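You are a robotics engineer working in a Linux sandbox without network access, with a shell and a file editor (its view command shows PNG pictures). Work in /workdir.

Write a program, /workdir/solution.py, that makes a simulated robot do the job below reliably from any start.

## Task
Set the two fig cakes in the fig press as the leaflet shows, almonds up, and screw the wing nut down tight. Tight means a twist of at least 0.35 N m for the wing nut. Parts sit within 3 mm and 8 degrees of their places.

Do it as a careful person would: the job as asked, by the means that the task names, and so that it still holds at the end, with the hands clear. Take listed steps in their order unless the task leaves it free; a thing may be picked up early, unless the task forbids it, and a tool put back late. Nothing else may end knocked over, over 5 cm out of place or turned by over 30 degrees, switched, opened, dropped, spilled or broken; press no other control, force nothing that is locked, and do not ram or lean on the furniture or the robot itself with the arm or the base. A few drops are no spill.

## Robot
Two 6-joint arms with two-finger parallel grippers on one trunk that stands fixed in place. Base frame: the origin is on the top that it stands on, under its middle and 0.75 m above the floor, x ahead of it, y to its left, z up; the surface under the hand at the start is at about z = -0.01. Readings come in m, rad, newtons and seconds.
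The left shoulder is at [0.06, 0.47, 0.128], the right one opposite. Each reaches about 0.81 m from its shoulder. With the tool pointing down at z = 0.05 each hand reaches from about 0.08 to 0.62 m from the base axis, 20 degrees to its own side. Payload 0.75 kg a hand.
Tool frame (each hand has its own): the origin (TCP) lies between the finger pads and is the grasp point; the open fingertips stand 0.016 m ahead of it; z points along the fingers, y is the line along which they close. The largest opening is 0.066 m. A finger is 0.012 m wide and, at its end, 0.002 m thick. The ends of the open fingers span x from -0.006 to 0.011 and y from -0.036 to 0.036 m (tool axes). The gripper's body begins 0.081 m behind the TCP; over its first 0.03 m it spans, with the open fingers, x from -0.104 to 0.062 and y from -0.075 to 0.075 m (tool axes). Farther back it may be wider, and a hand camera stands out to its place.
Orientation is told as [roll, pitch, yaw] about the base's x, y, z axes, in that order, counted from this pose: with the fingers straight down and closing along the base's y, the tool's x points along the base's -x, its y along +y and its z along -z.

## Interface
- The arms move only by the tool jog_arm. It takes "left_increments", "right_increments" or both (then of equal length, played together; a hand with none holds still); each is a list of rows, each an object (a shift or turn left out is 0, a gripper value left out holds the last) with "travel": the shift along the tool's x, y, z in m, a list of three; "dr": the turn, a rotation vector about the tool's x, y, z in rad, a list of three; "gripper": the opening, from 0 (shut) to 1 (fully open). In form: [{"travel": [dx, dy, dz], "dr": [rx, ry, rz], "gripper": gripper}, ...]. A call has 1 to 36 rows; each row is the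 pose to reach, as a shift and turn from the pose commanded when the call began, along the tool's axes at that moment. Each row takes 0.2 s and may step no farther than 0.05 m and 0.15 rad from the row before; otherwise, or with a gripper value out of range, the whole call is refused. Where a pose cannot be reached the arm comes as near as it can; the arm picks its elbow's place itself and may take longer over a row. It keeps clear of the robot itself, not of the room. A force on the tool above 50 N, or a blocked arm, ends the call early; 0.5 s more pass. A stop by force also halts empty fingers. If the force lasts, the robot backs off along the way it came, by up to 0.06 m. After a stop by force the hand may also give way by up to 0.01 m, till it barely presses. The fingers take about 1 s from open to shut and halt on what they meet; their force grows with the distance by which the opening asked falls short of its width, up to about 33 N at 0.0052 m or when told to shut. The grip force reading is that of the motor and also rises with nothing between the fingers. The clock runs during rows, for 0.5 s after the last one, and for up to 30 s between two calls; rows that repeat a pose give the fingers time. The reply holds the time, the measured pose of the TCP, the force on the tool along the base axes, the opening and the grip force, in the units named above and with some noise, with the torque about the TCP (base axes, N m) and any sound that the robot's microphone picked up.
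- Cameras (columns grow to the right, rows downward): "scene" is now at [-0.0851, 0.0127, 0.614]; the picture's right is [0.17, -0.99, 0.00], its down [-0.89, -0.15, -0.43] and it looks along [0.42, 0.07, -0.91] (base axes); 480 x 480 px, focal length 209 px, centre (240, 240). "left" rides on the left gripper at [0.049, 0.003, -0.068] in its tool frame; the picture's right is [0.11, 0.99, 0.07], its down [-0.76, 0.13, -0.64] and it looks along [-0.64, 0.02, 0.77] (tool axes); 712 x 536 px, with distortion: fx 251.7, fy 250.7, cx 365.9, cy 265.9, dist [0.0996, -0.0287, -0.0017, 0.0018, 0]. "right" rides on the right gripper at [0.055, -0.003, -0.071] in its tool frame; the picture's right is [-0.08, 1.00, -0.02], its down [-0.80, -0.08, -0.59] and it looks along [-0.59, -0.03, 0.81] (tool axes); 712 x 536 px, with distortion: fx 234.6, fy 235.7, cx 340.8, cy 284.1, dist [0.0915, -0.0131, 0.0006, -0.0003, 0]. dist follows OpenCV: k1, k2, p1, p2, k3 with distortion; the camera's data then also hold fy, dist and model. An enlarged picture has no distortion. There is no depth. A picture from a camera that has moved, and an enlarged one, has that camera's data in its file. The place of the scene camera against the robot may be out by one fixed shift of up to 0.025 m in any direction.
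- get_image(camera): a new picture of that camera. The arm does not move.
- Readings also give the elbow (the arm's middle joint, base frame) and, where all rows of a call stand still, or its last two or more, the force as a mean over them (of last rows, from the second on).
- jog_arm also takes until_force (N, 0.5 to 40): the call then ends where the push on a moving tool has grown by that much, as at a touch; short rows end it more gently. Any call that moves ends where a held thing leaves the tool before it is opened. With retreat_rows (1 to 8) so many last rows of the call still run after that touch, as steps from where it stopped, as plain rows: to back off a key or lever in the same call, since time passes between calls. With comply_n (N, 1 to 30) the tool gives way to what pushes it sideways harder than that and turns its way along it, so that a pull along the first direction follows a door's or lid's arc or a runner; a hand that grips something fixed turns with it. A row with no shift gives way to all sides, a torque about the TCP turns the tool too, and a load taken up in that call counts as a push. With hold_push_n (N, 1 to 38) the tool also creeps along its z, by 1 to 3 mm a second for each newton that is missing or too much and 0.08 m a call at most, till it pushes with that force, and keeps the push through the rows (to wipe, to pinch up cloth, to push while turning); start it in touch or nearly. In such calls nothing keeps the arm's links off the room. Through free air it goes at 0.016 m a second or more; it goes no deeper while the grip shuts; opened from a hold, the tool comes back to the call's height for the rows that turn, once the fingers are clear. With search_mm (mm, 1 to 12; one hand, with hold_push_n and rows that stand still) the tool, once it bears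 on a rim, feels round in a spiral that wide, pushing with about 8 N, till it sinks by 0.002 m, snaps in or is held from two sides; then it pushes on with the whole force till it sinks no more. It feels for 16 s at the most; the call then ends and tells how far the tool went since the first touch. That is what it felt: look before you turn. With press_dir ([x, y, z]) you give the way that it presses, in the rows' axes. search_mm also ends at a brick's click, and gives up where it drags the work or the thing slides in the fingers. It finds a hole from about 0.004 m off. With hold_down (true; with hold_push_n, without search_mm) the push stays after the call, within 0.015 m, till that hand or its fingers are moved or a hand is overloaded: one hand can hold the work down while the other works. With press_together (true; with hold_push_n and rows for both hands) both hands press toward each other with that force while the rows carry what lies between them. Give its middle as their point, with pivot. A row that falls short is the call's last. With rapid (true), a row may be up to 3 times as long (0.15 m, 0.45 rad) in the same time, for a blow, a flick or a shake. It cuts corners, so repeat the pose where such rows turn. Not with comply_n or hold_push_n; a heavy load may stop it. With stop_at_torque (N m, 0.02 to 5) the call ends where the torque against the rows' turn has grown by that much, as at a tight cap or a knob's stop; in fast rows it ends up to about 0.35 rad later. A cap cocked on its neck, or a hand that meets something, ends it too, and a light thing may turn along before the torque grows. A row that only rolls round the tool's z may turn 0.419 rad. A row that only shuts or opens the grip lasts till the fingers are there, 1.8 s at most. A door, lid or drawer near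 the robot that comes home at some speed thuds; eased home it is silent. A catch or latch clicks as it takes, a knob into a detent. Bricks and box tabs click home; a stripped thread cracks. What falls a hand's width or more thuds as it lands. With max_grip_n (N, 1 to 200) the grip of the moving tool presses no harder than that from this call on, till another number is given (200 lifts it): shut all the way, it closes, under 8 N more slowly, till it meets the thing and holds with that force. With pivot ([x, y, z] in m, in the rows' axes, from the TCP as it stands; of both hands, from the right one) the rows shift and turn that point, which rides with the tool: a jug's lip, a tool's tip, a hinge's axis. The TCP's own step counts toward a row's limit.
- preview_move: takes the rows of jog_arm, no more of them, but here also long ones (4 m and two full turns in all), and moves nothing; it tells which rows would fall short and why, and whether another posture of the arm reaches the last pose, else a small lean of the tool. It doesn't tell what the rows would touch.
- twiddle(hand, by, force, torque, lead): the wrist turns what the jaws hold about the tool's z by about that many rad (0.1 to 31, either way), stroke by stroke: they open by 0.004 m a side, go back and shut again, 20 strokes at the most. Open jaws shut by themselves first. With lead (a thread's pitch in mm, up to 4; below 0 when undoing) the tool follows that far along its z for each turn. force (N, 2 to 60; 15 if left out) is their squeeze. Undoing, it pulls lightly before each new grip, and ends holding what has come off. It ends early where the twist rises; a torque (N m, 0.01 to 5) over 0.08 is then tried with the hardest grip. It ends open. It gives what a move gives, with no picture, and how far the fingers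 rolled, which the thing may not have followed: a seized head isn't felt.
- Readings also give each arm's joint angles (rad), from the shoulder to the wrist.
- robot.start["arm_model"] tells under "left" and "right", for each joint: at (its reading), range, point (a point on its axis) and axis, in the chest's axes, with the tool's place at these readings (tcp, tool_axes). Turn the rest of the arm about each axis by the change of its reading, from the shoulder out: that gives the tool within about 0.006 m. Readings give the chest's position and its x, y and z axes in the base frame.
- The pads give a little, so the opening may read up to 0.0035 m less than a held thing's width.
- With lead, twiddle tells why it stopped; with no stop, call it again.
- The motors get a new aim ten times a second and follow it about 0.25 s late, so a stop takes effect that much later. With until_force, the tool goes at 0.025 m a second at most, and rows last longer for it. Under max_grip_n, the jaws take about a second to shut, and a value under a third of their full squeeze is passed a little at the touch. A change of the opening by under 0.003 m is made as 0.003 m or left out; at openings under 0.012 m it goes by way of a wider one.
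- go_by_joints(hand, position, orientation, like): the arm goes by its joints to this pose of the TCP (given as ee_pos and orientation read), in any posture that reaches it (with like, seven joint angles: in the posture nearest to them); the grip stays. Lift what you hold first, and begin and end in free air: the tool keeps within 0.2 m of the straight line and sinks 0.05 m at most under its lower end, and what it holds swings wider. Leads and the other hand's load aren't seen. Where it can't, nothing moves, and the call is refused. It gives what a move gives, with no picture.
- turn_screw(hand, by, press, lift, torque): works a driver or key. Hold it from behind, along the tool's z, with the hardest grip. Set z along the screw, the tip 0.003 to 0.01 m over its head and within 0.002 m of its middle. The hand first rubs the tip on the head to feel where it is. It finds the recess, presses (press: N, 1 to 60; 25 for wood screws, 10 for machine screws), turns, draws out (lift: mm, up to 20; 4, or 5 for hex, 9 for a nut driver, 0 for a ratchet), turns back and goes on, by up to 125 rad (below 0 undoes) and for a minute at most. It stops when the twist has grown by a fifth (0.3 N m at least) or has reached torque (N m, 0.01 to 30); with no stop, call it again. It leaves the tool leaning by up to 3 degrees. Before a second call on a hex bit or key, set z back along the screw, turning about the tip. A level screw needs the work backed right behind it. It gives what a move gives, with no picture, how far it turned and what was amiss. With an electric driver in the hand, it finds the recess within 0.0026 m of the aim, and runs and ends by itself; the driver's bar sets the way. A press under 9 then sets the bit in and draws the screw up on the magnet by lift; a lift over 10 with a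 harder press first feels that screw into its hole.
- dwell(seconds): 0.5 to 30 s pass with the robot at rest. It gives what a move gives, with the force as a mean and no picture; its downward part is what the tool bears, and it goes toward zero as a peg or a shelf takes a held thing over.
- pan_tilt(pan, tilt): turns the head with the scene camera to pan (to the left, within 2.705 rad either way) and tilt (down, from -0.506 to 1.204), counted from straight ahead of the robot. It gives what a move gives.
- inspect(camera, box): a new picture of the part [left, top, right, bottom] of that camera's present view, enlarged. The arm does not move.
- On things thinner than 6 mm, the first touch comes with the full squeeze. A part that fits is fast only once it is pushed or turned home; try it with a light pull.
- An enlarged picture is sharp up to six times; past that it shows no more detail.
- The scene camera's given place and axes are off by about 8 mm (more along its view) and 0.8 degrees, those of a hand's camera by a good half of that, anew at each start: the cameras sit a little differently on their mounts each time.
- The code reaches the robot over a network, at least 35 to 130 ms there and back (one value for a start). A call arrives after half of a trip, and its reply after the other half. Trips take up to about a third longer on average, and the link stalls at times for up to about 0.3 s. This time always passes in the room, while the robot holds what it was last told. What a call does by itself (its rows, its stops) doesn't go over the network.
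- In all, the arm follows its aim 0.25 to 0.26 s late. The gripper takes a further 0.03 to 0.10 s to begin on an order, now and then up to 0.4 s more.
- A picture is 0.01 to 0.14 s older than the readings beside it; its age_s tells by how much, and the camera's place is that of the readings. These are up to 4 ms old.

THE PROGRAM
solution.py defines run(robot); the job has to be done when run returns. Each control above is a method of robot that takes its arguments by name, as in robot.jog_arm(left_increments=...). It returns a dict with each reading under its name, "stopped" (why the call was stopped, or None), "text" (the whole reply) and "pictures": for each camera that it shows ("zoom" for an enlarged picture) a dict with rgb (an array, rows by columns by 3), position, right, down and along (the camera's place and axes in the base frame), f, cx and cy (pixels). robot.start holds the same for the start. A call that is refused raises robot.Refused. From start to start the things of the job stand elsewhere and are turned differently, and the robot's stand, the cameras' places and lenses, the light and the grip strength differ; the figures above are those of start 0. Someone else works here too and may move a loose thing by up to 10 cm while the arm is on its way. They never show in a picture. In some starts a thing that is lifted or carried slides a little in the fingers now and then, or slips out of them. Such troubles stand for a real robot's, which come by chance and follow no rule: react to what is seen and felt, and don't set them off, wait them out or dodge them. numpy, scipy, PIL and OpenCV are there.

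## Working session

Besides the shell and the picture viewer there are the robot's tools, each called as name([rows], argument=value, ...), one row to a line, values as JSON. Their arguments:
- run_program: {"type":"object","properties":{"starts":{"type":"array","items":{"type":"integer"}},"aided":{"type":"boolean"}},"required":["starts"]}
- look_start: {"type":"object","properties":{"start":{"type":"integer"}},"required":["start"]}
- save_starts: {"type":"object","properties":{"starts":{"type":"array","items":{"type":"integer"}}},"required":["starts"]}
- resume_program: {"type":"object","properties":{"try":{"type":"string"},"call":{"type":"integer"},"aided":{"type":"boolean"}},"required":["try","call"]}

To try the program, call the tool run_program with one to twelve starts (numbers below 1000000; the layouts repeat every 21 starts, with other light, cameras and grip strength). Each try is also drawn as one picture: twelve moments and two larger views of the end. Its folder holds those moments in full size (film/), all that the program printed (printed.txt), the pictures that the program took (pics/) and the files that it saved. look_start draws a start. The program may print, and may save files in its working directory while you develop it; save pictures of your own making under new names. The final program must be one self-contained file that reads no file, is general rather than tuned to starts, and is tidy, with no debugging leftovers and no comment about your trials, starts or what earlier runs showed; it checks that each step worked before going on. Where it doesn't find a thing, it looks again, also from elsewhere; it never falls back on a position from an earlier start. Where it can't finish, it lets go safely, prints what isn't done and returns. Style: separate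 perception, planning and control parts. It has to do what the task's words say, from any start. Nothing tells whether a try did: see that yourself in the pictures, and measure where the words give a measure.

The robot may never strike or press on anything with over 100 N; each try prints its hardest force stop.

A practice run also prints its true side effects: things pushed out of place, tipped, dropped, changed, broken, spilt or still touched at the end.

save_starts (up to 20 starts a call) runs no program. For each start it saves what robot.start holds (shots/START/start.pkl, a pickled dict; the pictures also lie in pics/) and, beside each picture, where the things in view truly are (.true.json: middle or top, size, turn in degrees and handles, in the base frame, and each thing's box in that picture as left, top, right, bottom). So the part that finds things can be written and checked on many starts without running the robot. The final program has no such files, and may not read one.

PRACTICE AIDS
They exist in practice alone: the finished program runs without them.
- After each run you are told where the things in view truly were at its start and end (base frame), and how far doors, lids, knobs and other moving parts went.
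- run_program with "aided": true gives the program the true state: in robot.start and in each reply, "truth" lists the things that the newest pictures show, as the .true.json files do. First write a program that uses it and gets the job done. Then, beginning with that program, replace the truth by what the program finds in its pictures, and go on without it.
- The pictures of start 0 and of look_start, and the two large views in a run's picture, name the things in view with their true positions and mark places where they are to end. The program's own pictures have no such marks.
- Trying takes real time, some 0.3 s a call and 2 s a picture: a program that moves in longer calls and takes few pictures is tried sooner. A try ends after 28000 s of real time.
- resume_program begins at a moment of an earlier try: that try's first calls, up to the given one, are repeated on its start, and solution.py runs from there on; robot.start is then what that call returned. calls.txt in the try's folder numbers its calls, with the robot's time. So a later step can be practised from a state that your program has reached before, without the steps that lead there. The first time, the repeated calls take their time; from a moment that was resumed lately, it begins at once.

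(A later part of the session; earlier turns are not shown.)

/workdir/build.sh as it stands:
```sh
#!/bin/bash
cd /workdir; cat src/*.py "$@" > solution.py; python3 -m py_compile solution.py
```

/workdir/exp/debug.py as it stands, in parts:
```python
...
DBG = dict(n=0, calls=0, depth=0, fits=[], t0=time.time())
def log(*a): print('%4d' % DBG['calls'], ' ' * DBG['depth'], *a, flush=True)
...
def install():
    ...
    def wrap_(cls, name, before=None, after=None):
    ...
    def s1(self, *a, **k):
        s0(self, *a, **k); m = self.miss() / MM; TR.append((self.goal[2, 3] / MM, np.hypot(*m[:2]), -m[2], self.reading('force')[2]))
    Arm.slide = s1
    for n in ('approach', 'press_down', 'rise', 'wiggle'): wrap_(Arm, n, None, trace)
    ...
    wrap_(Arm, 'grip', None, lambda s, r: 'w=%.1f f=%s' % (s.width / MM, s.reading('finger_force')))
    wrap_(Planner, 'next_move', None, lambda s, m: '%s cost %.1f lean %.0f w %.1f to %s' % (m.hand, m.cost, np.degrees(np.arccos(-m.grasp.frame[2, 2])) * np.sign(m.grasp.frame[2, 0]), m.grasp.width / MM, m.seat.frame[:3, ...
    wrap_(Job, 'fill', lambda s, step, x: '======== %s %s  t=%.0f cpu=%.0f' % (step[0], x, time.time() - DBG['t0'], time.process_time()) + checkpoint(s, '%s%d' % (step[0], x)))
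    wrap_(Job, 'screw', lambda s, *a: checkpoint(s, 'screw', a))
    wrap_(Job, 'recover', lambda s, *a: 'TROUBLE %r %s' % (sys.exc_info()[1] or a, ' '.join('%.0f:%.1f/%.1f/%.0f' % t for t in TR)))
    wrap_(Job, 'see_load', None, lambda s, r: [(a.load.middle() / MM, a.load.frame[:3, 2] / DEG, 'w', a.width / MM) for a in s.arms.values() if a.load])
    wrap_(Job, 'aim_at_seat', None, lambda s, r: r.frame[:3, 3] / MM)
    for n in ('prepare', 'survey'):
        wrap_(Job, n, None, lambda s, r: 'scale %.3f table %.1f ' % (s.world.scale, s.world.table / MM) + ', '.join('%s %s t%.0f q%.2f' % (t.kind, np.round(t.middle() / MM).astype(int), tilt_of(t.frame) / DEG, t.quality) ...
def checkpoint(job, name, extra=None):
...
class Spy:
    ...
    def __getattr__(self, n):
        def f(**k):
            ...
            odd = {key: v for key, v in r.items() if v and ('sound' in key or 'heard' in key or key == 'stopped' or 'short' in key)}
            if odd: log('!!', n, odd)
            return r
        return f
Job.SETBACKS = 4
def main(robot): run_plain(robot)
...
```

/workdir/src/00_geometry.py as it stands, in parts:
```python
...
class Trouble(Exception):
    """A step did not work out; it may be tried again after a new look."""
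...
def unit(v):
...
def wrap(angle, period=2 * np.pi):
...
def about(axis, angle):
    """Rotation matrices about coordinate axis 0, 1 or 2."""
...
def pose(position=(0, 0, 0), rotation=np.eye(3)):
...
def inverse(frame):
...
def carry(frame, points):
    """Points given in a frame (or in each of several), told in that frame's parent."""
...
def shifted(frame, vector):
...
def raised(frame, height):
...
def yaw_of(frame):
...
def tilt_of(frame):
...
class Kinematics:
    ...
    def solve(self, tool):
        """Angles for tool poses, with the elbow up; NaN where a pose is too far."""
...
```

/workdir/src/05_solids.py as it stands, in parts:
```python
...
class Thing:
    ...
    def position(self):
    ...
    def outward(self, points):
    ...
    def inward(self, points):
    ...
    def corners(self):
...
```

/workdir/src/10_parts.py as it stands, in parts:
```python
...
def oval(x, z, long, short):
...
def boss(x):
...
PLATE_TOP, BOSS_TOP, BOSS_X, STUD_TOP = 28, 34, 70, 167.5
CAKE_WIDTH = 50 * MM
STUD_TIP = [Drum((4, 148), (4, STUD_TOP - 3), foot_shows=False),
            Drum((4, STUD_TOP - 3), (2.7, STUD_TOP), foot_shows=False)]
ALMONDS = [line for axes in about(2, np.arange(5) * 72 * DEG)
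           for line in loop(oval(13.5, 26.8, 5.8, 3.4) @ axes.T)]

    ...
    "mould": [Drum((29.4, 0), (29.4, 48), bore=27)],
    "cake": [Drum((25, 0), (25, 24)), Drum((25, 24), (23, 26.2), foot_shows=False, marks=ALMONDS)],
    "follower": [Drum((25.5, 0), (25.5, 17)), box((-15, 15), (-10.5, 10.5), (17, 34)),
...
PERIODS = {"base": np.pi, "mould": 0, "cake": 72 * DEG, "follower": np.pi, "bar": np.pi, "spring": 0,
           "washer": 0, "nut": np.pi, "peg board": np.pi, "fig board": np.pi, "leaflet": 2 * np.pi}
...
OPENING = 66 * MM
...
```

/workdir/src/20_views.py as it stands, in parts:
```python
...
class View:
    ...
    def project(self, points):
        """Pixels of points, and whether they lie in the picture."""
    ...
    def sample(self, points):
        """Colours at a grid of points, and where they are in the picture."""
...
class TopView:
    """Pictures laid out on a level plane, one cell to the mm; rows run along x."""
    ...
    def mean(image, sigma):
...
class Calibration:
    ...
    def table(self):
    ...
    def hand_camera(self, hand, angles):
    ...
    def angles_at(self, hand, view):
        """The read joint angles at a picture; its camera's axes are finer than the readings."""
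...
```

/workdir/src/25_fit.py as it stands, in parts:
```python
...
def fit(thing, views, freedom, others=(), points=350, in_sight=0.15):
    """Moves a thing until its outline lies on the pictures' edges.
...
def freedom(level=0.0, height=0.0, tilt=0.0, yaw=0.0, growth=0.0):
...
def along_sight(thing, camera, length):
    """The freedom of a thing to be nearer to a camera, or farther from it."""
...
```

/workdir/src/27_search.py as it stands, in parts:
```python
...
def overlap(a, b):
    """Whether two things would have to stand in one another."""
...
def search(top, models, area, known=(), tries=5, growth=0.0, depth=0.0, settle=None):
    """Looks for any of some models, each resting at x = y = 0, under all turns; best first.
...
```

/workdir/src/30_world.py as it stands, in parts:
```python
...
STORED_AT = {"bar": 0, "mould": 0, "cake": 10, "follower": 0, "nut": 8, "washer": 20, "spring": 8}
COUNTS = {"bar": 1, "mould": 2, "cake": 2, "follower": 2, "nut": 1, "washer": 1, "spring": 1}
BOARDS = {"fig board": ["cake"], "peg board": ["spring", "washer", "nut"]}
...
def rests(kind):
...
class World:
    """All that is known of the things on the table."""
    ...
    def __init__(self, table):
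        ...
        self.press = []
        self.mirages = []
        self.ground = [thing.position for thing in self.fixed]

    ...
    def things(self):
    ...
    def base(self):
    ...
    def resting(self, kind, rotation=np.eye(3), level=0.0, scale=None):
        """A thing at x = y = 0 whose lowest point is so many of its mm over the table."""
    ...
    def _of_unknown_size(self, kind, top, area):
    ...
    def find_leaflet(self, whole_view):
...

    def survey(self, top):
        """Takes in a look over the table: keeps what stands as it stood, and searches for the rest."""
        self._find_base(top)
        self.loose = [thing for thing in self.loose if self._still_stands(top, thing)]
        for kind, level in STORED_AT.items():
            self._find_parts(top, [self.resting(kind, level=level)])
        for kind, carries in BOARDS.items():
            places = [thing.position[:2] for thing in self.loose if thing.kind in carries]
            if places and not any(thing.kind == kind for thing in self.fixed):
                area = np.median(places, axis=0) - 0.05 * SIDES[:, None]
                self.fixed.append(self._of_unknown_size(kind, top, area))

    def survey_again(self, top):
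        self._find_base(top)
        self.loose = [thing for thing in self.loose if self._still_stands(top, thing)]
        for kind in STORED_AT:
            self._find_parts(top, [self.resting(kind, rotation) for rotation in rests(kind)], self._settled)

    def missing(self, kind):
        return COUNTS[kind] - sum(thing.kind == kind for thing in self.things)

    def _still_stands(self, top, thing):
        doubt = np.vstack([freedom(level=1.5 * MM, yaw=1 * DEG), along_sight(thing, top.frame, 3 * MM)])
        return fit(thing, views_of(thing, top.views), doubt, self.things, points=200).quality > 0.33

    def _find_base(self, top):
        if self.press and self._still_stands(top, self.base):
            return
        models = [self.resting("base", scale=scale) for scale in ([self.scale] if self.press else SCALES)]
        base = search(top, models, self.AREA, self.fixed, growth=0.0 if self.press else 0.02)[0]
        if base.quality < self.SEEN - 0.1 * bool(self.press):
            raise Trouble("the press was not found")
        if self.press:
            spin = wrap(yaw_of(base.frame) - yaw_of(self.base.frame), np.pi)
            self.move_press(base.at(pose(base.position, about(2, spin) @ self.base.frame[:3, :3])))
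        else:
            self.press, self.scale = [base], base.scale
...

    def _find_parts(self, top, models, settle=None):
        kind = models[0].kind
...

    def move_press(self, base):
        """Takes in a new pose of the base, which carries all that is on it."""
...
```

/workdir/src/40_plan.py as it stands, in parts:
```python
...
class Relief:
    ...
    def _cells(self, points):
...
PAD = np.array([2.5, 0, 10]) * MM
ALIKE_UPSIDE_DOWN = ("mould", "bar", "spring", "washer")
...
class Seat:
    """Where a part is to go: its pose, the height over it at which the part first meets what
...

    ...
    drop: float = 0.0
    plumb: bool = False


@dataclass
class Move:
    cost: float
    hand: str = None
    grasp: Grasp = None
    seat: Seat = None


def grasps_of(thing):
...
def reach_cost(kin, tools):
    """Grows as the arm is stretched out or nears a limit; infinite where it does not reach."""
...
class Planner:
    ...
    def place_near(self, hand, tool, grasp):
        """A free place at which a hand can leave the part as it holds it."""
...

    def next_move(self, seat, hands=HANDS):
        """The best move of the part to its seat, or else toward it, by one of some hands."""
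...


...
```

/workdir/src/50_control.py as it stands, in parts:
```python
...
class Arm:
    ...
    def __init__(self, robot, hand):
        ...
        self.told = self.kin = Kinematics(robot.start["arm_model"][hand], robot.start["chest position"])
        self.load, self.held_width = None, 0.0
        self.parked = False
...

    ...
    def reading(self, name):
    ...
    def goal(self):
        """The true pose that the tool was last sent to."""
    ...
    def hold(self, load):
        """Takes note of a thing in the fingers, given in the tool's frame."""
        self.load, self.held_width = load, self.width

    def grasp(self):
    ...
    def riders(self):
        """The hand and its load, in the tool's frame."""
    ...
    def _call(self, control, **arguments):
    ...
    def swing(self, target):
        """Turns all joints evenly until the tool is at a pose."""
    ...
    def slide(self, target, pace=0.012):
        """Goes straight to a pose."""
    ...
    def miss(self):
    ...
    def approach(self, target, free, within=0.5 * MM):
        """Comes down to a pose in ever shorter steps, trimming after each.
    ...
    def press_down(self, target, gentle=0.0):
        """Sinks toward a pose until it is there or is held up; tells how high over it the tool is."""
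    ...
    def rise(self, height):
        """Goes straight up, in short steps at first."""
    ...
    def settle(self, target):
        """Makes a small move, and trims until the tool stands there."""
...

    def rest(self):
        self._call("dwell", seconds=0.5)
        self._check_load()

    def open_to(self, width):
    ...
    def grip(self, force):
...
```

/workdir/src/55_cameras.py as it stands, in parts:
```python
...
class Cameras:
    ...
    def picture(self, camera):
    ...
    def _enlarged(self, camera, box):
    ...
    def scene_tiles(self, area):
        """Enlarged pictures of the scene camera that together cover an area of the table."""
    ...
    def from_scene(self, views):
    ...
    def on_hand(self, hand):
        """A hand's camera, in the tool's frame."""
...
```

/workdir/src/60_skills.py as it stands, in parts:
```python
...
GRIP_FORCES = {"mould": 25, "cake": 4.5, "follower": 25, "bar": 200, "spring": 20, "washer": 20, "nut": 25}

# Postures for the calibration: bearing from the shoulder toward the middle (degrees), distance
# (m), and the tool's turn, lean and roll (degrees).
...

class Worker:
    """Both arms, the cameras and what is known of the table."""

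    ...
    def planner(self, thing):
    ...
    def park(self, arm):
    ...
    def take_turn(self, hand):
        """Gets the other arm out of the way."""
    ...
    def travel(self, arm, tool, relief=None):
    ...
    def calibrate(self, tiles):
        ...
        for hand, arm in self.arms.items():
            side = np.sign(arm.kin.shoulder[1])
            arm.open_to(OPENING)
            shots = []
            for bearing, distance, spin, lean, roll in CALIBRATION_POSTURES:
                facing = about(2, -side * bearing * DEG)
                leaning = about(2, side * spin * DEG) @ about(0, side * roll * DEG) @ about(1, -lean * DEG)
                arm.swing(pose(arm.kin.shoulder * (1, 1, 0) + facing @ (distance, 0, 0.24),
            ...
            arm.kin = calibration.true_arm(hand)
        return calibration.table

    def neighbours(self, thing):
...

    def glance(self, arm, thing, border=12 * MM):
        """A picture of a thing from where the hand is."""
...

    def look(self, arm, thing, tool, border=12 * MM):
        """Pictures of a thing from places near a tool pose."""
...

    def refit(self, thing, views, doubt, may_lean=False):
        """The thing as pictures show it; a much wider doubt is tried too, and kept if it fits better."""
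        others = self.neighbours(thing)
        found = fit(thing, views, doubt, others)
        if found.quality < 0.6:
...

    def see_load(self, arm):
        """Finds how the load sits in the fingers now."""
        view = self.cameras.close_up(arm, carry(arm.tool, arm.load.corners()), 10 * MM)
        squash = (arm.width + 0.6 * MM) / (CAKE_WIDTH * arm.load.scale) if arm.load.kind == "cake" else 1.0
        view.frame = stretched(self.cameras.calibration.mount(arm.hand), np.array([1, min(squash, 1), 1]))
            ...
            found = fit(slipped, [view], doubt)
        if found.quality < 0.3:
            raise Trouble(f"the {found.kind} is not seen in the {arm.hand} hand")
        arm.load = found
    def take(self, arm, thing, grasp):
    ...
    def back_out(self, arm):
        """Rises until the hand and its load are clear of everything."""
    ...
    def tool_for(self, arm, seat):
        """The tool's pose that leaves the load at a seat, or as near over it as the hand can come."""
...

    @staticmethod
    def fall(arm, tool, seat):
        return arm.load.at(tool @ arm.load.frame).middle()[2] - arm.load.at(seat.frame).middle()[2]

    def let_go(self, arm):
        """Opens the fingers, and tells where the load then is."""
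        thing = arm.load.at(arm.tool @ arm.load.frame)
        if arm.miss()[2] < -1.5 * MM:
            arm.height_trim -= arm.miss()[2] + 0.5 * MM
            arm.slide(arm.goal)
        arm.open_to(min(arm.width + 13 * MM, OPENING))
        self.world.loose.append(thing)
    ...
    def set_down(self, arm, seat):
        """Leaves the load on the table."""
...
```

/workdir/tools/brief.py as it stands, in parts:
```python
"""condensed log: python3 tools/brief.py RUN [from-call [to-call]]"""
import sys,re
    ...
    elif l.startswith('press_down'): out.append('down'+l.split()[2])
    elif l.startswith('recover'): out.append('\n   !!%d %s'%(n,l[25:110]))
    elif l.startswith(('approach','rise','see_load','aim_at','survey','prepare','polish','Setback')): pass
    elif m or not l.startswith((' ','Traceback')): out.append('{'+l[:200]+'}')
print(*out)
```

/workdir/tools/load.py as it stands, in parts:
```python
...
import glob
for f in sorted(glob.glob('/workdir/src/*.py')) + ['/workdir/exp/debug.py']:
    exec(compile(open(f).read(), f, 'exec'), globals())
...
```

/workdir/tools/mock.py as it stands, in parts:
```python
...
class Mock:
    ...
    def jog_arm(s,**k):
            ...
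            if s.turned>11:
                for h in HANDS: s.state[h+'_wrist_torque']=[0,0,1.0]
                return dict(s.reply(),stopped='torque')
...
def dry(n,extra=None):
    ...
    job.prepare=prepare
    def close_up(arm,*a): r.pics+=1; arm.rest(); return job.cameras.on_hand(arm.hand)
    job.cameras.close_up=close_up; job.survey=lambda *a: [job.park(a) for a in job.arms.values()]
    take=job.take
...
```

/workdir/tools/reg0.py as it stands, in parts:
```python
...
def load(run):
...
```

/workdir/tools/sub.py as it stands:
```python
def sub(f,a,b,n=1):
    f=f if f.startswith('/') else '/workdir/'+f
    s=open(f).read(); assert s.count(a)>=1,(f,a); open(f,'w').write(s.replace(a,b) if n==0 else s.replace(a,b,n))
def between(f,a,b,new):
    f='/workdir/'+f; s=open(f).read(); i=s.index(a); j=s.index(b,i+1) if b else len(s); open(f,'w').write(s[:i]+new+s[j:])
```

View /workdir/pics/m1.jpg

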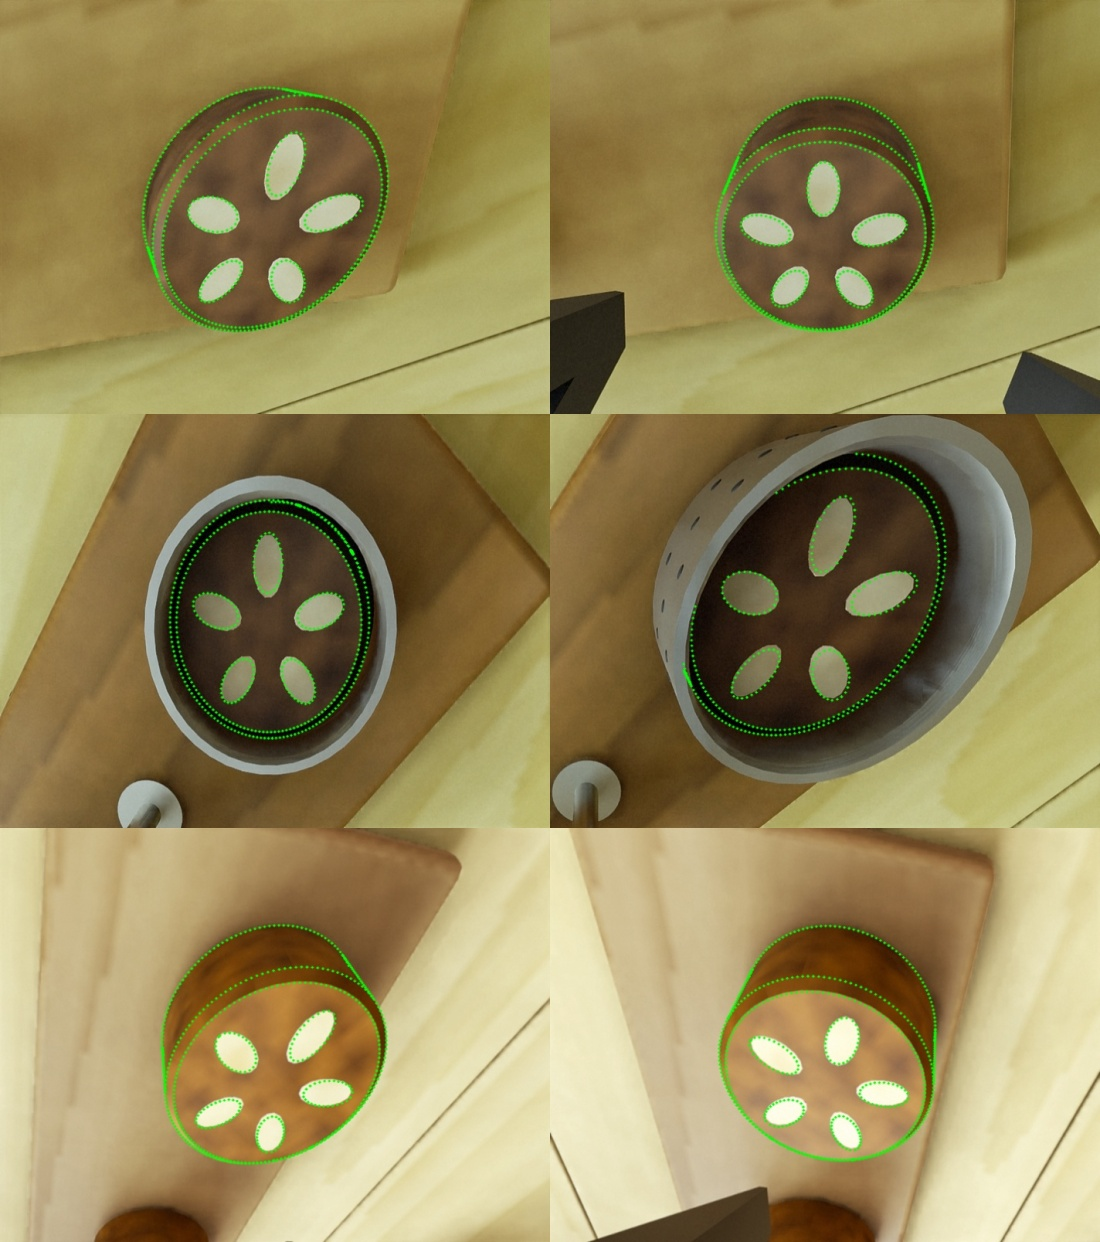

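```bash
cd /workdir && cp -r src src_bak_019 && cat > /tmp/e.py <<'EOF'
exec(open('/workdir/tools/sub.py').read())
# ---- perception additions
open('/workdir/src/25_fit.py','a').write('''def best_fit(guesses, views, doubt, others=()):
    """The one of several first guesses that the pictures bear out best."""
    return max((fit(guess, views, doubt, others, points=200) for guess in guesses),
               key=lambda found: found.quality)


def with_almonds(cake, views):
    """The cake, turned end for end and about its axis so that its almonds lie as they are seen."""
    ends = [cake, cake.at(cake.frame @ pose(CAKE_TOP * cake.scale * MM * UP, about(0, np.pi)))]
    near, view = max(itertools.product(ends, views),
                     key=lambda pair: pair[0].frame[:3, 2] @ unit(pair[1].eye - cake.middle()))
    angles = np.arange(0, 360, 6) * DEG
    colours = view.sample(near.outward(about(2, angles) @ (ALMOND_RING, 0, CAKE_TOP))[None])[0][0]
    wave = np.mean(np.log(colours + 10.0).mean(axis=-1) * np.exp(5j * angles))
    if abs(wave) < 0.05:
        return ends[near is cake]
    return near.at(near.frame @ pose(rotation=about(2, np.angle(wave) / 5)))


''')
sub('src/10_parts.py','CAKE_WIDTH = 50 * MM','CAKE_WIDTH, CAKE_TOP, ALMOND_RING = 50, 26.2, 13.5')
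sub('src/10_parts.py','oval(13.5, 26.8,','oval(ALMOND_RING, CAKE_TOP + 0.6,')
sub('src/10_parts.py','(23, 26.2)','(23, CAKE_TOP)')
sub('src/60_skills.py','(arm.width + 0.6 * MM) / (CAKE_WIDTH * arm.load.scale)','(arm.width / MM + 0.6) / (CAKE_WIDTH * arm.load.scale)')

# ---- world
sub('src/30_world.py','        self.mirages = []\n','        self.doubted = []\n')
between('src/30_world.py','    def survey(self, top):','    def _still_stands','''    def survey(self, top):
        """Takes in the first look over the table, at which the parts are still laid out."""
        self._find_base(top)
        for kind, level in STORED_AT.items():
            self._find_parts(top, [self.resting(kind, level=level)], self.missing().count(kind))
        for kind, carries in BOARDS.items():
            places = [thing.position[:2] for thing in self.loose if thing.kind in carries]
            area = np.median(places, axis=0) - 0.05 * SIDES[:, None] if places else self.AREA
            self.fixed.append(self._of_unknown_size(kind, top, area))

    def keep_what_stands(self, top):
        """Follows the press, and forgets the loose parts that are no longer seen where they were."""
        self._find_base(top)
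        self.loose = [thing for thing in self.loose if self._still_stands(top, thing)]

    def find_strays(self, top, held=()):
        """Searches for the missing parts, however they may lie."""
        for kind in STORED_AT:
            self._find_parts(top, [self.resting(kind, rotation) for rotation in rests(kind)],
                             self.missing(held).count(kind), self._settled)

    def missing(self, held=()):
        """The kinds of the parts whose place is not known, one entry for each part."""
        known = [thing.kind for thing in (*self.things, *held)]
        return [kind for kind, count in COUNTS.items() for _ in range(count - known.count(kind))]

    def doubt(self, thing):
        """Forgets a part that a closer look did not bear out; the second time, for good."""
        self.loose.remove(thing)
        self.doubted.append(thing)

    def _is_mirage(self, thing):
        return sum(other.kind == thing.kind and np.linalg.norm(other.middle() - thing.middle()) < 8 * MM
                   and abs(tilt_of(other.frame) - tilt_of(thing.frame)) < 0.3 for other in self.doubted) > 1

''')
between('src/30_world.py','    def _find_parts','    def move_press','''    def _find_parts(self, top, models, count, settle=None):
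        tries = count + (7 if settle else 3)
        for thing in search(top, models, self.AREA, self.things, tries, depth=4 * MM, settle=settle) if count else ():
            taken = any(overlap(thing, other) for other in self.loose)
            if count and thing.quality > self.SEEN and not taken and not self._is_mirage(thing):
                self.loose.append(thing)
                self.ground += list(thing.corners())
                count -= 1

''')

# ---- cameras
between('src/55_cameras.py','    def close_up',None,'''    def _by_hand(self, hand, box):
        view = self._enlarged(hand, box)
        view.frame = self.calibration.hand_camera(hand, self.calibration.angles_at(hand, view))
        return view

    def hand_tiles(self, arm):
        """Enlarged pictures that together cover what an arm's camera sees."""
        arm.rest()
        size = self.on_hand(arm.hand).size
        return [self._by_hand(arm.hand, [*size * corner, *size * np.add(corner, 0.36)])
                for corner in itertools.product((0, 0.32, 0.64), repeat=2)]

    def close_up(self, arm, points, border):
        """An enlarged picture, by an arm's camera, of some points and a border around them."""
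        arm.rest()
        camera = self.on_hand(arm.hand)
        around = border * np.vstack([camera.frame[:3, :2].T, -camera.frame[:3, :2].T])
        pixels = camera.project((carry(inverse(arm.tool), points)[:, None] + around).reshape(-1, 3))[0]
        low, high = np.clip([pixels.min(axis=0), pixels.max(axis=0)], 0, camera.size)
        half = camera.size * max(np.max((high - low) / camera.size), 1 / 6) / 2
        middle = np.clip((low + high) / 2, half, camera.size - half)
        return self._by_hand(arm.hand, [*middle - half, *middle + half])


''')

# ---- control
sub('src/50_control.py','''    def rest(self):
        self._call("dwell", seconds=0.5)''','''    def relax(self):
        """Stops pushing and twisting: the place where the tool stands becomes its goal."""
        self.height_trim = max(self.height_trim, 0)
        self.slide(self.tool)

    def rest(self, seconds=0.5):
        self._call("dwell", seconds=seconds)''')
sub('src/50_control.py','self.load, self.held_width = None, 0.0','self.load, self.held_width, self.mishaps = None, 0.0, 0')
sub('src/50_control.py','self.load, self.held_width = load, self.width','self.load, self.held_width, self.mishaps = load, self.width, 0')

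# ---- skills
sub('src/60_skills.py','''        if found.quality < 0.3:
            raise Trouble(f"the {found.kind} is not seen''','''        if found.quality < 0.42:
            swivels = pose(PAD, about(1, np.arange(-75, 76, 15) * DEG)) @ pose(-PAD) @ arm.load.frame
            swivelled = fit(best_fit(map(arm.load.at, swivels), [view], 4 * doubt), [view], doubt)
            found = swivelled if swivelled.quality > found.quality + 0.08 else found
        if found.quality < 0.3:
            raise Trouble(f"the {found.kind} is not seen''')
open('/workdir/src/60_skills.py','a').write('''    def put_away(self, arm):
        """Leaves the load on the table; by feel alone if it cannot be placed by sight."""
        try:
            self.set_down(arm, self.planner(arm.load).place_near(arm.hand, arm.tool, arm.grasp()))
        except Trouble:
            self.back_out(arm)
        if arm.load:
            tool = self.planner(arm.load).open_ground(arm.hand)
            self.travel(arm, raised(tool, 0.1))
            arm.press_down(tool)
            arm.relax()
            arm.open_to(OPENING)
            arm.rise(0.07)


''')
sub('src/40_plan.py','''    def next_move(''','''    def open_ground(self, hand):
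        """An upright pose of a hand, just over the table, as far from everything as can be."""
        room = cv2.distanceTransform((self.relief.heights < self.world.table + MM).astype(np.uint8), cv2.DIST_L2, 3)
        spots = np.mgrid[0.1:0.45:0.01, -0.45:0.45:0.01, 0:1].reshape(3, -1).T
        tools = pose(spots + (self.world.table + 22 * MM) * UP, TOOL_DOWN)
        costs = reach_cost(self.arms[hand], tools) - room[tuple(self.relief.cells(spots).T)]
        return tools[costs.argmin()]

    def next_move(''')
sub('src/40_plan.py','_cells(','cells(',0)
EOF
python3 /tmp/e.py
cat > src/70_press.py <<'EOF'
# ======================================================================================
# Control: putting parts into the press
# ======================================================================================

class Fitter(Worker):
    """Guides a held part into its seat, and sees whether it sits there."""

    def aim_at_seat(self, arm, place):
        """Looks at what will guide the load, and tells the seat as this arm's camera sees it."""
        world = self.world
        seat = place.seat(world.base)
        tool = raised(self.tool_for(arm, seat), 20 * MM)
        if place.kind == "mould":
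            views = self.look(arm, replace(world.base, solids=boss(place.x)), tool, 45 * MM)
            world.move_press(self.refit(world.base, views, freedom(1.5 * MM, 1 * MM, yaw=0.5 * DEG)))
            return place.seat(world.base)
        if place.x:
            guide = min((thing for thing in world.press if thing.kind == "mould"),
                        key=lambda thing: np.linalg.norm(thing.position - seat.frame[:3, 3]))
            meant = guide.at(replace(PLACES[0], x=place.x).seat(world.base).frame)
        else:
            guide = meant = replace(world.base, kind="stud", solids=STUD_TIP)
        found = self.refit(guide, self.look(arm, guide, tool), freedom(1.5 * MM, 1 * MM))
        return replace(seat, frame=shifted(seat.frame, found.middle() - meant.middle()))

    def present(self, arm, place):
        """Brings the load just over what guides it; tells its seat, and the tool's pose to let go at."""
        seat = self.aim_at_seat(arm, place)
        for last in (False, True):
            tool = self.tool_for(arm, seat)
            entry = raised(tool, seat.entry - self.fall(arm, tool, seat))
            self.travel(arm, raised(entry, 20 * MM))
            if not last:
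                self.see_load(arm)
        arm.approach(raised(entry, 1.5 * MM), free=7 * MM, within=0.4 * MM)
        return seat, tool

    def insert(self, arm, place):
        for _ in range(3):
            seat, tool = self.present(arm, place)
            beyond = 1.5 * MM * (self.fall(arm, tool, seat) < 0.5 * MM)
            if arm.press_down(raised(tool, -beyond), gentle=8 * MM) < 5.5 * MM:
                thing = self.let_go(arm)
                thing.frame = shifted(thing.frame, thing.at(seat.frame).middle() - thing.middle())
                self.travel(arm, arm.goal)
                return self.check(arm, thing, seat, arm.goal)
            self.back_out(arm)
        raise Trouble(f"the {place.kind} did not go in")

    def check(self, arm, thing, seat, tool):
        """Looks, from near a tool pose, whether a loose part sits in its seat or has stuck over it."""
        arm.open_to(OPENING)
        views = self.look(arm, thing, tool, 20 * MM)
        try:
            found = self.recognise(thing, views, freedom(1 * MM, 1.5 * MM, 1.5 * DEG, 3 * DEG))
        except Trouble:
            doubt = freedom(1.5 * MM, 3 * MM, 8 * DEG, 10 * DEG)
            turns = pose(rotation=about(2, np.arange(0, PERIODS[thing.kind] or 0.1, 30 * DEG)))
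            guesses = [thing.at(raised(thing.frame @ spin, height)) for spin in turns
                       for height in np.arange(0, seat.entry + 5 * MM, 7 * MM)]
            found = self.recognise(best_fit(guesses, views, doubt, self.neighbours(thing)), views, doubt / 2, thing)
        thing.frame = found.frame
        if not seat.holds(thing):
            raise Trouble(f"the {thing.kind} does not sit in its place")
        self.world.loose.remove(thing)
        self.world.press.append(thing)


class Screwer(Fitter):
    """Runs the wing nut down and tightens it."""

    # Readings of the twist, in N m. They take in the wrist's own friction, and the stack under
    # the nut settles, so they lie well over the twist that counts as tight.
    SEATED, ENOUGH, HELD, AIM = 0.15, 0.55, 0.8, 1.0
    PUSH = 15

    @staticmethod
    def nut_tool(arm, nut):
        """The upright pose around the nut's hub from which the wrist has room to turn it."""
        hub = pose(nut.outward((0, 0, 9.5)) + PAD[2] * UP, about(2, yaw_of(nut.frame)) @ TOOL_DOWN)
        roll = arm.kin.solve(hub)[5]
        return hub @ pose(rotation=about(2, wrap(roll + 1.15, np.pi) - 1.15 - roll))

    def see_nut(self, nut, views, doubt):
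        """The nut as pictures show it, also where it has not turned along with the fingers."""
        doubt, others = np.vstack([doubt, freedom(yaw=8 * DEG)]), self.neighbours(nut)
        turned = best_fit(map(nut.at, nut.frame @ pose(rotation=about(2, np.arange(0, 180, 20) * DEG))),
                          views, doubt, others)
        expected = best_fit([nut], views, doubt, others)
        return self.refit(turned if turned.quality > expected.quality + 0.03 else expected, views, doubt / 2, nut)

    def screw(self, arm, nut):
        """Runs the nut down in half turns; its wings pass between the open fingers on the way back."""
        arm.open_to(OPENING)
        views = self.look(arm, nut, raised(self.nut_tool(arm, nut), 45 * MM))
        nut.frame = self.see_nut(nut, views, freedom(1.5 * MM, 1.5 * MM)).frame
        self.travel(arm, raised(self.nut_tool(arm, nut), 40 * MM))
        arm.approach(self.nut_tool(arm, nut), free=27 * MM)
        for _ in range(24):
            if self.stroke(arm, nut):
                return arm.rise(35 * MM)
            if arm.twist(arm.kin.solve(self.nut_tool(arm, nut))[5] - arm.wanted[5], stop_at_torque=0.1):
                raise Trouble("the open fingers met the nut")
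            found = self.see_nut(nut, [self.glance(arm, nut)], freedom(0.7 * MM, 0.7 * MM))
            drift = found.position - nut.position
            nut.frame = shifted(found.frame, -np.clip(drift, -1 * MM, 1 * MM))
            arm.settle(self.nut_tool(arm, nut))
        raise Trouble("the nut does not get tight")

    def stroke(self, arm, nut):
        """Grips the nut, turns it as far as the wrist goes and lets go; tells whether it is tight."""
        arm.grip(GRIP_FORCES["nut"])
        if not 12 * MM < arm.width < 24 * MM:
            arm.open_to(OPENING)
            raise Trouble("the fingers did not close on the nut")
        start = arm.angles[5]
        try:
            tight = arm.twist(1.4 - start, 2 * MM, stop_at_torque=self.SEATED) and self.tighten(arm)
        finally:
            arm.open_to(OPENING)
        turned = arm.angles[5] - start
        nut.frame = nut.frame @ pose(-turned / (2 * np.pi) * PITCH * UP, about(2, -turned))
        return tight

    def press_yaw(self, arm):
        """How far the press is seen to be turned from where it is known to stand."""
        bar = next(thing for thing in self.world.press if thing.kind == "bar")
        found = fit(bar, [self.glance(arm, bar)], freedom(level=2 * MM, yaw=4 * DEG), self.neighbours(bar))
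        return wrap(yaw_of(found.frame) - yaw_of(bar.frame))

    def tighten(self, arm):
        """Turns on in small steps until the twist holds, pushing down so that the press stays put."""
        arm.grip(200)
        yaw, strained, twists, tight = self.press_yaw(arm), 0.0, [], False
        for _ in range(150):
            push, twist, angle = arm.reading("force")[2], arm.reading("wrist_torque")[2], arm.angles[5]
            if twist > self.AIM:
                arm.rest(1.5)
                twist = arm.reading("wrist_torque")[2]
                tight = twist > self.HELD
            twists.append(twist)
            if strained > 8 * DEG:
                strained = 0.0
                if abs(self.press_yaw(arm) - yaw) > 4 * DEG:
                    tight = np.median(twists[-3:]) > self.ENOUGH
                    break
            if tight or arm.wanted[5] > 2.9:
                break
            pushing = arm.miss()[2] < -8 * MM or push > self.PUSH
            arm.twist(np.clip((self.AIM - twist) * 6, 1, 4) * DEG * pushing,
                      2 * MM * (push < self.PUSH and arm.miss()[2] > -22 * MM))
            strained += (arm.angles[5] - angle) * (twist > 0.2)
        arm.relax()
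        return tight


EOF
cat > src/80_job.py <<'EOF'
# ======================================================================================
# The job
# ======================================================================================

class Job(Screwer):
    SETBACKS = 14

    def __init__(self, robot):
        super().__init__(robot)
        self.tight = False

    def open_places(self):
        """The places of the press that are still to be filled, in the leaflet's order."""
        return PLACES[max(len(self.world.press) - 1, 0):] if self.world else PLACES

    def loads(self):
        return [arm.load for arm in self.arms.values() if arm.load]

    def nearest_arm(self, point):
        return self.take_turn(min(HANDS, key=lambda hand: np.linalg.norm(self.arms[hand].kin.shoulder - point)))

    def prepare(self):
        """Calibrates the arms and the cameras, and finds everything on the table."""
        self.take_turn(None)
        whole = self.cameras.picture("scene")
        tiles = self.cameras.scene_tiles(World.AREA)
        if not self.cameras.calibration:
            self.calibrate(tiles)
        self.cameras.from_scene([whole, *tiles])
        world = World(self.cameras.calibration.table)
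        world.find_leaflet(whole)
        world.survey(TopView(tiles, world.table))
        self.world = world
        if world.missing():
            raise Trouble(f"the {world.missing()[0]} is not among the parts that are laid out")

    def recover(self):
        """Backs out and looks at everything anew."""
        self.withdraw()
        top = TopView(self.cameras.scene_tiles(World.AREA), self.world.table)
        self.world.keep_what_stands(top)
        for place in self.open_places()[:1]:
            if place.kind in self.world.missing() and not self.loads():
                self.look_into(place)
        self.world.find_strays(top, self.loads())
        for arm in self.arms.values():
            arm.mishaps += 1
            if arm.load and (arm.mishaps > 1 or self.world.missing(self.loads())):
                self.put_away(arm)
        self.look_around()

    def withdraw(self):
        for arm in self.arms.values():
            if self.world and not arm.parked:
                self.back_out(arm)
        self.take_turn(None)

    def look_into(self, place):
        """Looks whether a missing part has fallen into its place."""
        seat = place.seat(self.world.base)
        thing = self.world.resting(place.kind).at(seat.frame)
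        arm = self.nearest_arm(thing.position)
        self.world.loose.append(thing)
        try:
            self.check(arm, thing, seat, overhead(arm.kin, thing.middle() + 0.06 * UP))
        except Trouble:
            if thing.frame is seat.frame:
                self.world.loose.remove(thing)

    def look_around(self):
        """Searches for missing parts with the hands' cameras, which see behind things."""
        for (hand, arm), (bearing, distance, spin) in itertools.product(self.arms.items(), LOOKOUTS):
            if self.world.missing(self.loads()):
                self.travel(self.take_turn(hand), lookout(arm.kin, bearing, distance, spin))
                arm.open_to(OPENING)
                self.world.find_strays(TopView(self.with_riders(arm, self.cameras.hand_tiles(arm)), self.world.table))

    def fill(self, place):
        """Brings a part into a place of the press; where one hand cannot, by way of the table."""
        for _ in range(5):
            for arm in self.arms.values():
                if arm.load:
                    return self.insert(arm, place)
            seat = place.seat(self.world.base)
            thing = choose_part(self.world, place.kind, seat)
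            move = self.planner(thing).next_move(seat)
            arm = self.take_turn(move.hand)
            self.locate(arm, thing, thing.frame @ move.grasp.frame)
            move = self.planner(thing).next_move(seat, [move.hand])
            self.take(arm, thing, move.grasp)
            if move.seat is not seat:
                self.set_down(arm, move.seat)
        raise Trouble(f"the {place.kind} does not get to the press")

    def finish(self):
        """Screws the nut down, and looks whether it has got down to the washer."""
        nut = self.world.press[-1]
        arm = self.nearest_arm(nut.position)
        self.screw(arm, nut)
        nut.frame = self.see_nut(nut, self.look(arm, nut, arm.goal), freedom(1.5 * MM, 1.5 * MM)).frame
        if self.world.base.inward(nut.position)[2] > NUT_DOWN + 4:
            raise Trouble("the nut has stuck over the washer")
        self.tight = True

    def advance(self, shaken):
        if not self.world:
            self.prepare()
        elif shaken:
            self.recover()
        elif self.open_places():
            self.fill(self.open_places()[0])
        else:
            self.finish()

    def work(self):
        setbacks, shaken = 0, False
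        while not self.tight and setbacks < self.SETBACKS:
            try:
                self.advance(shaken)
                shaken = False
            except Trouble as trouble:
                print(f"Setback: {trouble}.")
                setbacks, shaken = setbacks + 1, True

    def leave(self):
        """Sets down what a hand still holds, gets the hands clear, and tells how the job stands."""
        try:
            self.withdraw()
            for arm in self.arms.values():
                if arm.load:
                    self.put_away(arm)
                    self.withdraw()
        except Trouble as trouble:
            print(f"The hands may not be clear: {trouble}.")
        for place in self.open_places():
            print(f"Not done: a {place.kind} is not in the press.")
        print("Done: the press is assembled and its nut is tight." if self.tight else "Not done: the nut is not tight.")


def run(robot):
    job = Job(robot)
    try:
        job.work()
    finally:
        job.leave()
EOF
cat > src/45_leaflet.py <<'EOF'
def overhead(kin, point):
    """An upright tool pose at a point, with the camera on the side away from the shoulder."""
    return pose(point, about(2, np.arctan2(*(point - kin.shoulder)[1::-1])) @ TOOL_DOWN)


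def lookout(kin, bearing, distance, spin, lean=0, roll=0):
    """A tool pose high over the table: its bearing from the shoulder toward the middle (degrees),
    its distance (m), and the tool's turn, lean and roll (degrees)."""
    side = np.sign(kin.shoulder[1])
    facing = about(2, -side * bearing * DEG)
    leaning = about(2, side * spin * DEG) @ about(0, side * roll * DEG) @ about(1, -lean * DEG)
    return pose(kin.shoulder * (1, 1, 0) + facing @ (distance, 0, 0.24), facing @ leaning @ TOOL_DOWN)


CALIBRATION_POSTURES = [(65, 0.3, 0, -20, 0), (75, 0.46, 0, 0, 0), (55, 0.42, 70, -10, -10),
                        (75, 0.36, 150, 0, 0), (60, 0.22, 60, 10, -15), (80, 0.25, -40, 20, 15),
                        (55, 0.34, -90, -20, 0), (70, 0.47, -160, -20, 0), (70, 0.5, -60, 5, 15)]
LOOKOUTS = [(42, 0.48, 30), (15, 0.38, 0), (70, 0.4, 40)]


@dataclass
class Place:
    """A place in the press: the part, its x on the base and its height there, the height at which
    the part first meets what guides it, and how far it may drop into the place (all in mm)."""

    kind: str
    x: float
    height: float
    entry: float
    drop: float = 0

    def seat(self, base):
        size = base.scale * MM
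        return Seat(base.frame @ pose((self.x * size, 0, self.height * size)),
                    (self.entry - self.height) * size, self.drop * size, plumb=self.kind == "nut")


# The places in the leaflet's order. The nut's is where its thread begins; it ends at NUT_DOWN.
PLACES = [*[Place("mould", x, PLATE_TOP, BOSS_TOP) for x in BOSS_X * SIDES],
          *[Place("cake", x, BOSS_TOP, 76, drop=34) for x in BOSS_X * SIDES],
          *[Place("follower", x, 62, 76) for x in BOSS_X * SIDES],
          Place("bar", 0, 96, STUD_TOP), Place("spring", 0, 114, STUD_TOP, drop=15),
          Place("washer", 0, 144, STUD_TOP, drop=10), Place("nut", 0, 156.3, STUD_TOP)]
NUT_DOWN, PITCH = 149, 1.25 * MM


def choose_part(world, kind, seat):
    """The loose part for a seat: one that has stuck over it, or else the one on its side."""
    side = np.sign(seat.frame[1, 3] - world.base.position[1])
    parts = [thing for thing in world.loose if thing.kind == kind]
    if not parts:
        raise Trouble(f"no {kind} was found")
    return max(parts, key=lambda thing: (np.linalg.norm((thing.middle() - seat.frame[:3, 3])[:2]) < 0.06,
                                         side * thing.position[1]))


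EOF
cat > /tmp/e.py <<'EOF'
exec(open('/workdir/tools/sub.py').read())
between('src/60_skills.py','# Postures for the calibration','class Worker','\n')
between('src/60_skills.py','            side = np.sign(arm.kin.shoulder[1])','                arm.rest()','''            arm.open_to(OPENING)
            shots = []
            for posture in CALIBRATION_POSTURES:
                arm.swing(lookout(arm.kin, *posture))
''')
sub('src/60_skills.py','''        return calibration.table
''','')
between('src/60_skills.py','    def glance(','    def look(','''    @staticmethod
    def with_riders(arm, views):
        for view in views:
            view.riders = [rider.at(arm.tool @ rider.frame) for rider in arm.riders()]
        return views

    def glance(self, arm, thing, border=12 * MM):
        """A picture of a thing from where the hand is."""
        return self.with_riders(arm, [self.cameras.close_up(arm, thing.corners(), border)])[0]

''')
sub('src/60_skills.py','''    def refit(self, thing, views, doubt, may_lean=False):
        """The thing as pictures show it; a much wider doubt is tried too, and kept if it fits better."""
        others = self.neighbours(thing)
''','''    def refit(self, thing, views, doubt, known=None, may_lean=False):
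        """The thing as pictures show it; a much wider doubt is tried too, and kept if it fits better.

        Where the thing is only a guess at a known one, that one is given too.
        """
        others = self.neighbours(known or thing)
''')
sub('src/60_skills.py','''    def see_load(''','''    def recognise(self, thing, views, doubt, known=None):
        """Refits a part that may lean or, if it is a cake, lie the other way up."""
        found = self.refit(thing, views, doubt, known, may_lean=True)
        if thing.kind == "cake":
            found = self.refit(with_almonds(found, views), views, doubt / 2, known or thing)
        return found

    def locate(self, arm, thing, tool):
        """Finds a loose part exactly, by the camera of the hand that is to take it at a tool pose."""
        doubt = np.vstack([freedom(level=2 * MM, height=1 * MM, yaw=3 * DEG),
                           along_sight(thing, self.cameras.calibration.scene_camera, 4 * MM)])
        arm.open_to(OPENING)
        views = self.look(arm, thing, raised(tool, 45 * MM), 20 * MM)
        try:
            thing.frame = self.recognise(thing, views, doubt).frame
        except Trouble:
            self.world.doubt(thing)
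            raise

    def see_load(''')
sub('src/40_plan.py','''    plumb: bool = False

''','''    plumb: bool = False

    def holds(self, thing):
        """Whether a part sits in the seat, as nearly as pictures can tell."""
        error = inverse(self.frame) @ thing.frame
        tilt = abs(wrap(tilt_of(error), np.pi * (1 if thing.kind in ALIKE_UPSIDE_DOWN else 2)))
        spin = abs(wrap(yaw_of(error), np.pi)) * (thing.kind in ("follower", "bar"))
        away = np.linalg.norm(thing.middle() - thing.at(self.frame).middle())
        return away < 4.5 * MM and tilt < 7 * DEG and spin < 6 * DEG

''')
# harness
sub('exp/debug.py',"""lambda s, step, x: '======== %s %s  t=%.0f cpu=%.0f' % (step[0], x, time.time() - DBG['t0'], time.process_time()) + checkpoint(s, '%s%d' % (step[0], x)))""","""lambda s, p: '======== %s %s  t=%.0f cpu=%.0f' % (p.kind, p.x, time.time() - DBG['t0'], time.process_time()) + checkpoint(s, '%d' % DBG['calls']))""")
sub('exp/debug.py',"""    wrap_(Job, 'screw', lambda s, *a: checkpoint(s, 'screw', a))
    wrap_(Job, 'recover', lambda s, *a: 'TROUBLE %r %s' % (sys.exc_info()[1] or a, ' '.join('%.0f:%.1f/%.1f/%.0f' % t for t in TR)))
""","""    wrap_(Job, 'finish', lambda s: checkpoint(s, '%d' % DBG['calls']), lambda s, r: 'nut at %s' % s.world.base.inward(s.world.press[-1].position))
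    wrap_(Job, 'recover', lambda s: checkpoint(s, '%d' % DBG['calls']))
    wrap_(Job, 'press_yaw', None, lambda s, r: '%.1f' % (r / DEG))
    wrap_(Job, 'tighten', None, lambda s, r: r)
    wrap_(Arm, 'relax', lambda a: 'Tz %.2f Fz %.0f' % (a.reading('wrist_torque')[2], a.reading('force')[2]), lambda a, r: 'Tz %.2f Fz %.0f miss %s' % (a.reading('wrist_torque')[2], a.reading('force')[2], a.miss() / MM))
    h0 = Seat.holds
    def h1(s, t):
        e = inverse(s.frame) @ t.frame; r = h0(s, t)
        log('holds', t.kind, r, (t.middle() - t.at(s.frame).middle()) / MM, 'tilt %.1f spin %.1f' % (tilt_of(e) / DEG, wrap(yaw_of(e), np.pi) / DEG)); return r
    Seat.holds = h1
    def t1(s, *a): Exception.__init__(s, *a); log('TROUBLE', *a, ' '.join('%.0f:%.1f/%.1f/%.0f' % t for t in TR[-12:])); TR.clear()
    Trouble.__init__ = t1
""")
sub('exp/debug.py',"for n in ('prepare', 'survey'):","for n in ('prepare', 'recover'):")
sub('exp/debug.py',"""            if odd: log(""","""            odd.update({'text': l for l in r['text'].split('\\n') if n != 'get_image' and n != 'inspect' and not l.startswith(('left', 'right', 'chest', 'head', 'clock', 'stopped'))})
            if odd: log(""")
sub('exp/debug.py','Job.SETBACKS = 4','Job.SETBACKS = 7')
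sub('tools/mock.py',"job.survey=lambda *a: [job.park(a) for a in job.arms.values()]","job.recover=job.withdraw; G['with_almonds']=lambda c,v: c")
sub('tools/mock.py',"=[0,0,1.0]","=[0,0,1.1]")
sub('tools/brief.py',"""    elif l.startswith('recover'): out.append('\\n   !!%d %s'%(n,l[25:110]))
    elif l.startswith(('approach',""","""    elif l.startswith('TROUBLE'): out.append('\\n   !!%d %s'%(n,l[8:100]))
    elif l.startswith('holds') and 'True' in l: pass
    elif l.startswith(('recover','twist','approach',""")
EOF
python3 /tmp/e.py && ./build.sh exp/debug.py && export OMP_NUM_THREADS=1 && (python3 tools/mock.py 0 1 2 & python3 tools/mock.py 3 4 5; wait)
```

```text
3 mou:l10 mou:l10 cak:r10 cak:l20 fol:r10 fol:r0 fol:l10 bar:r20 spr:l0 was:l0 nut:l0 calls 733 pics 114 cpu 18
0 mou:l10 mou:l10 cak:l10 cak:l10 fol:r20 fol:l20 bar:r10 bar:l0 spr:l0 was:l10 nut:r0 nut:l0 calls 773 pics 119 cpu 23
4 mou:r10 mou:l10 cak:r10 cak:r0 cak:l10 fol:r10 fol:l10 bar:r20 spr:l0 was:l0 nut:l0 calls 730 pics 114 cpu 19
1 mou:r10 mou:l20 cak:r20 cak:l30 fol:l30 fol:l20 bar:r0 bar:l0 spr:l0 was:l0 nut:l0 calls 732 pics 114 cpu 19
5 mou:l0 mou:l10 cak:l10 cak:l10 fol:r10 fol:l20 bar:r10 spr:r10 was:r10 nut:r0 calls 687 pics 109 cpu 14
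2 mou:r10 mou:l10 cak:l10 cak:l10 fol:r10 fol:l0 bar:r0 bar:l0 spr:l10 was:l20 nut:r0 nut:l0 calls 769 pics 119 cpu 22
```

```bash
cd /workdir && cat > /tmp/e.py <<'EOF'
exec(open('/workdir/tools/sub.py').read())
sub('src/80_job.py','''        for place in self.open_places()[:1]:
            if place.kind in self.world.missing() and not self.loads():
                self.look_into(place)
        self.world.find_strays(top, self.loads())
''','''        self.world.find_strays(top, self.loads())
        for place in self.open_places()[:1]:
            if place.kind in self.world.missing() and not self.loads():
                self.look_into(place)
''')
EOF
python3 /tmp/e.py && ./build.sh exp/debug.py
```

```text
(no output)
```

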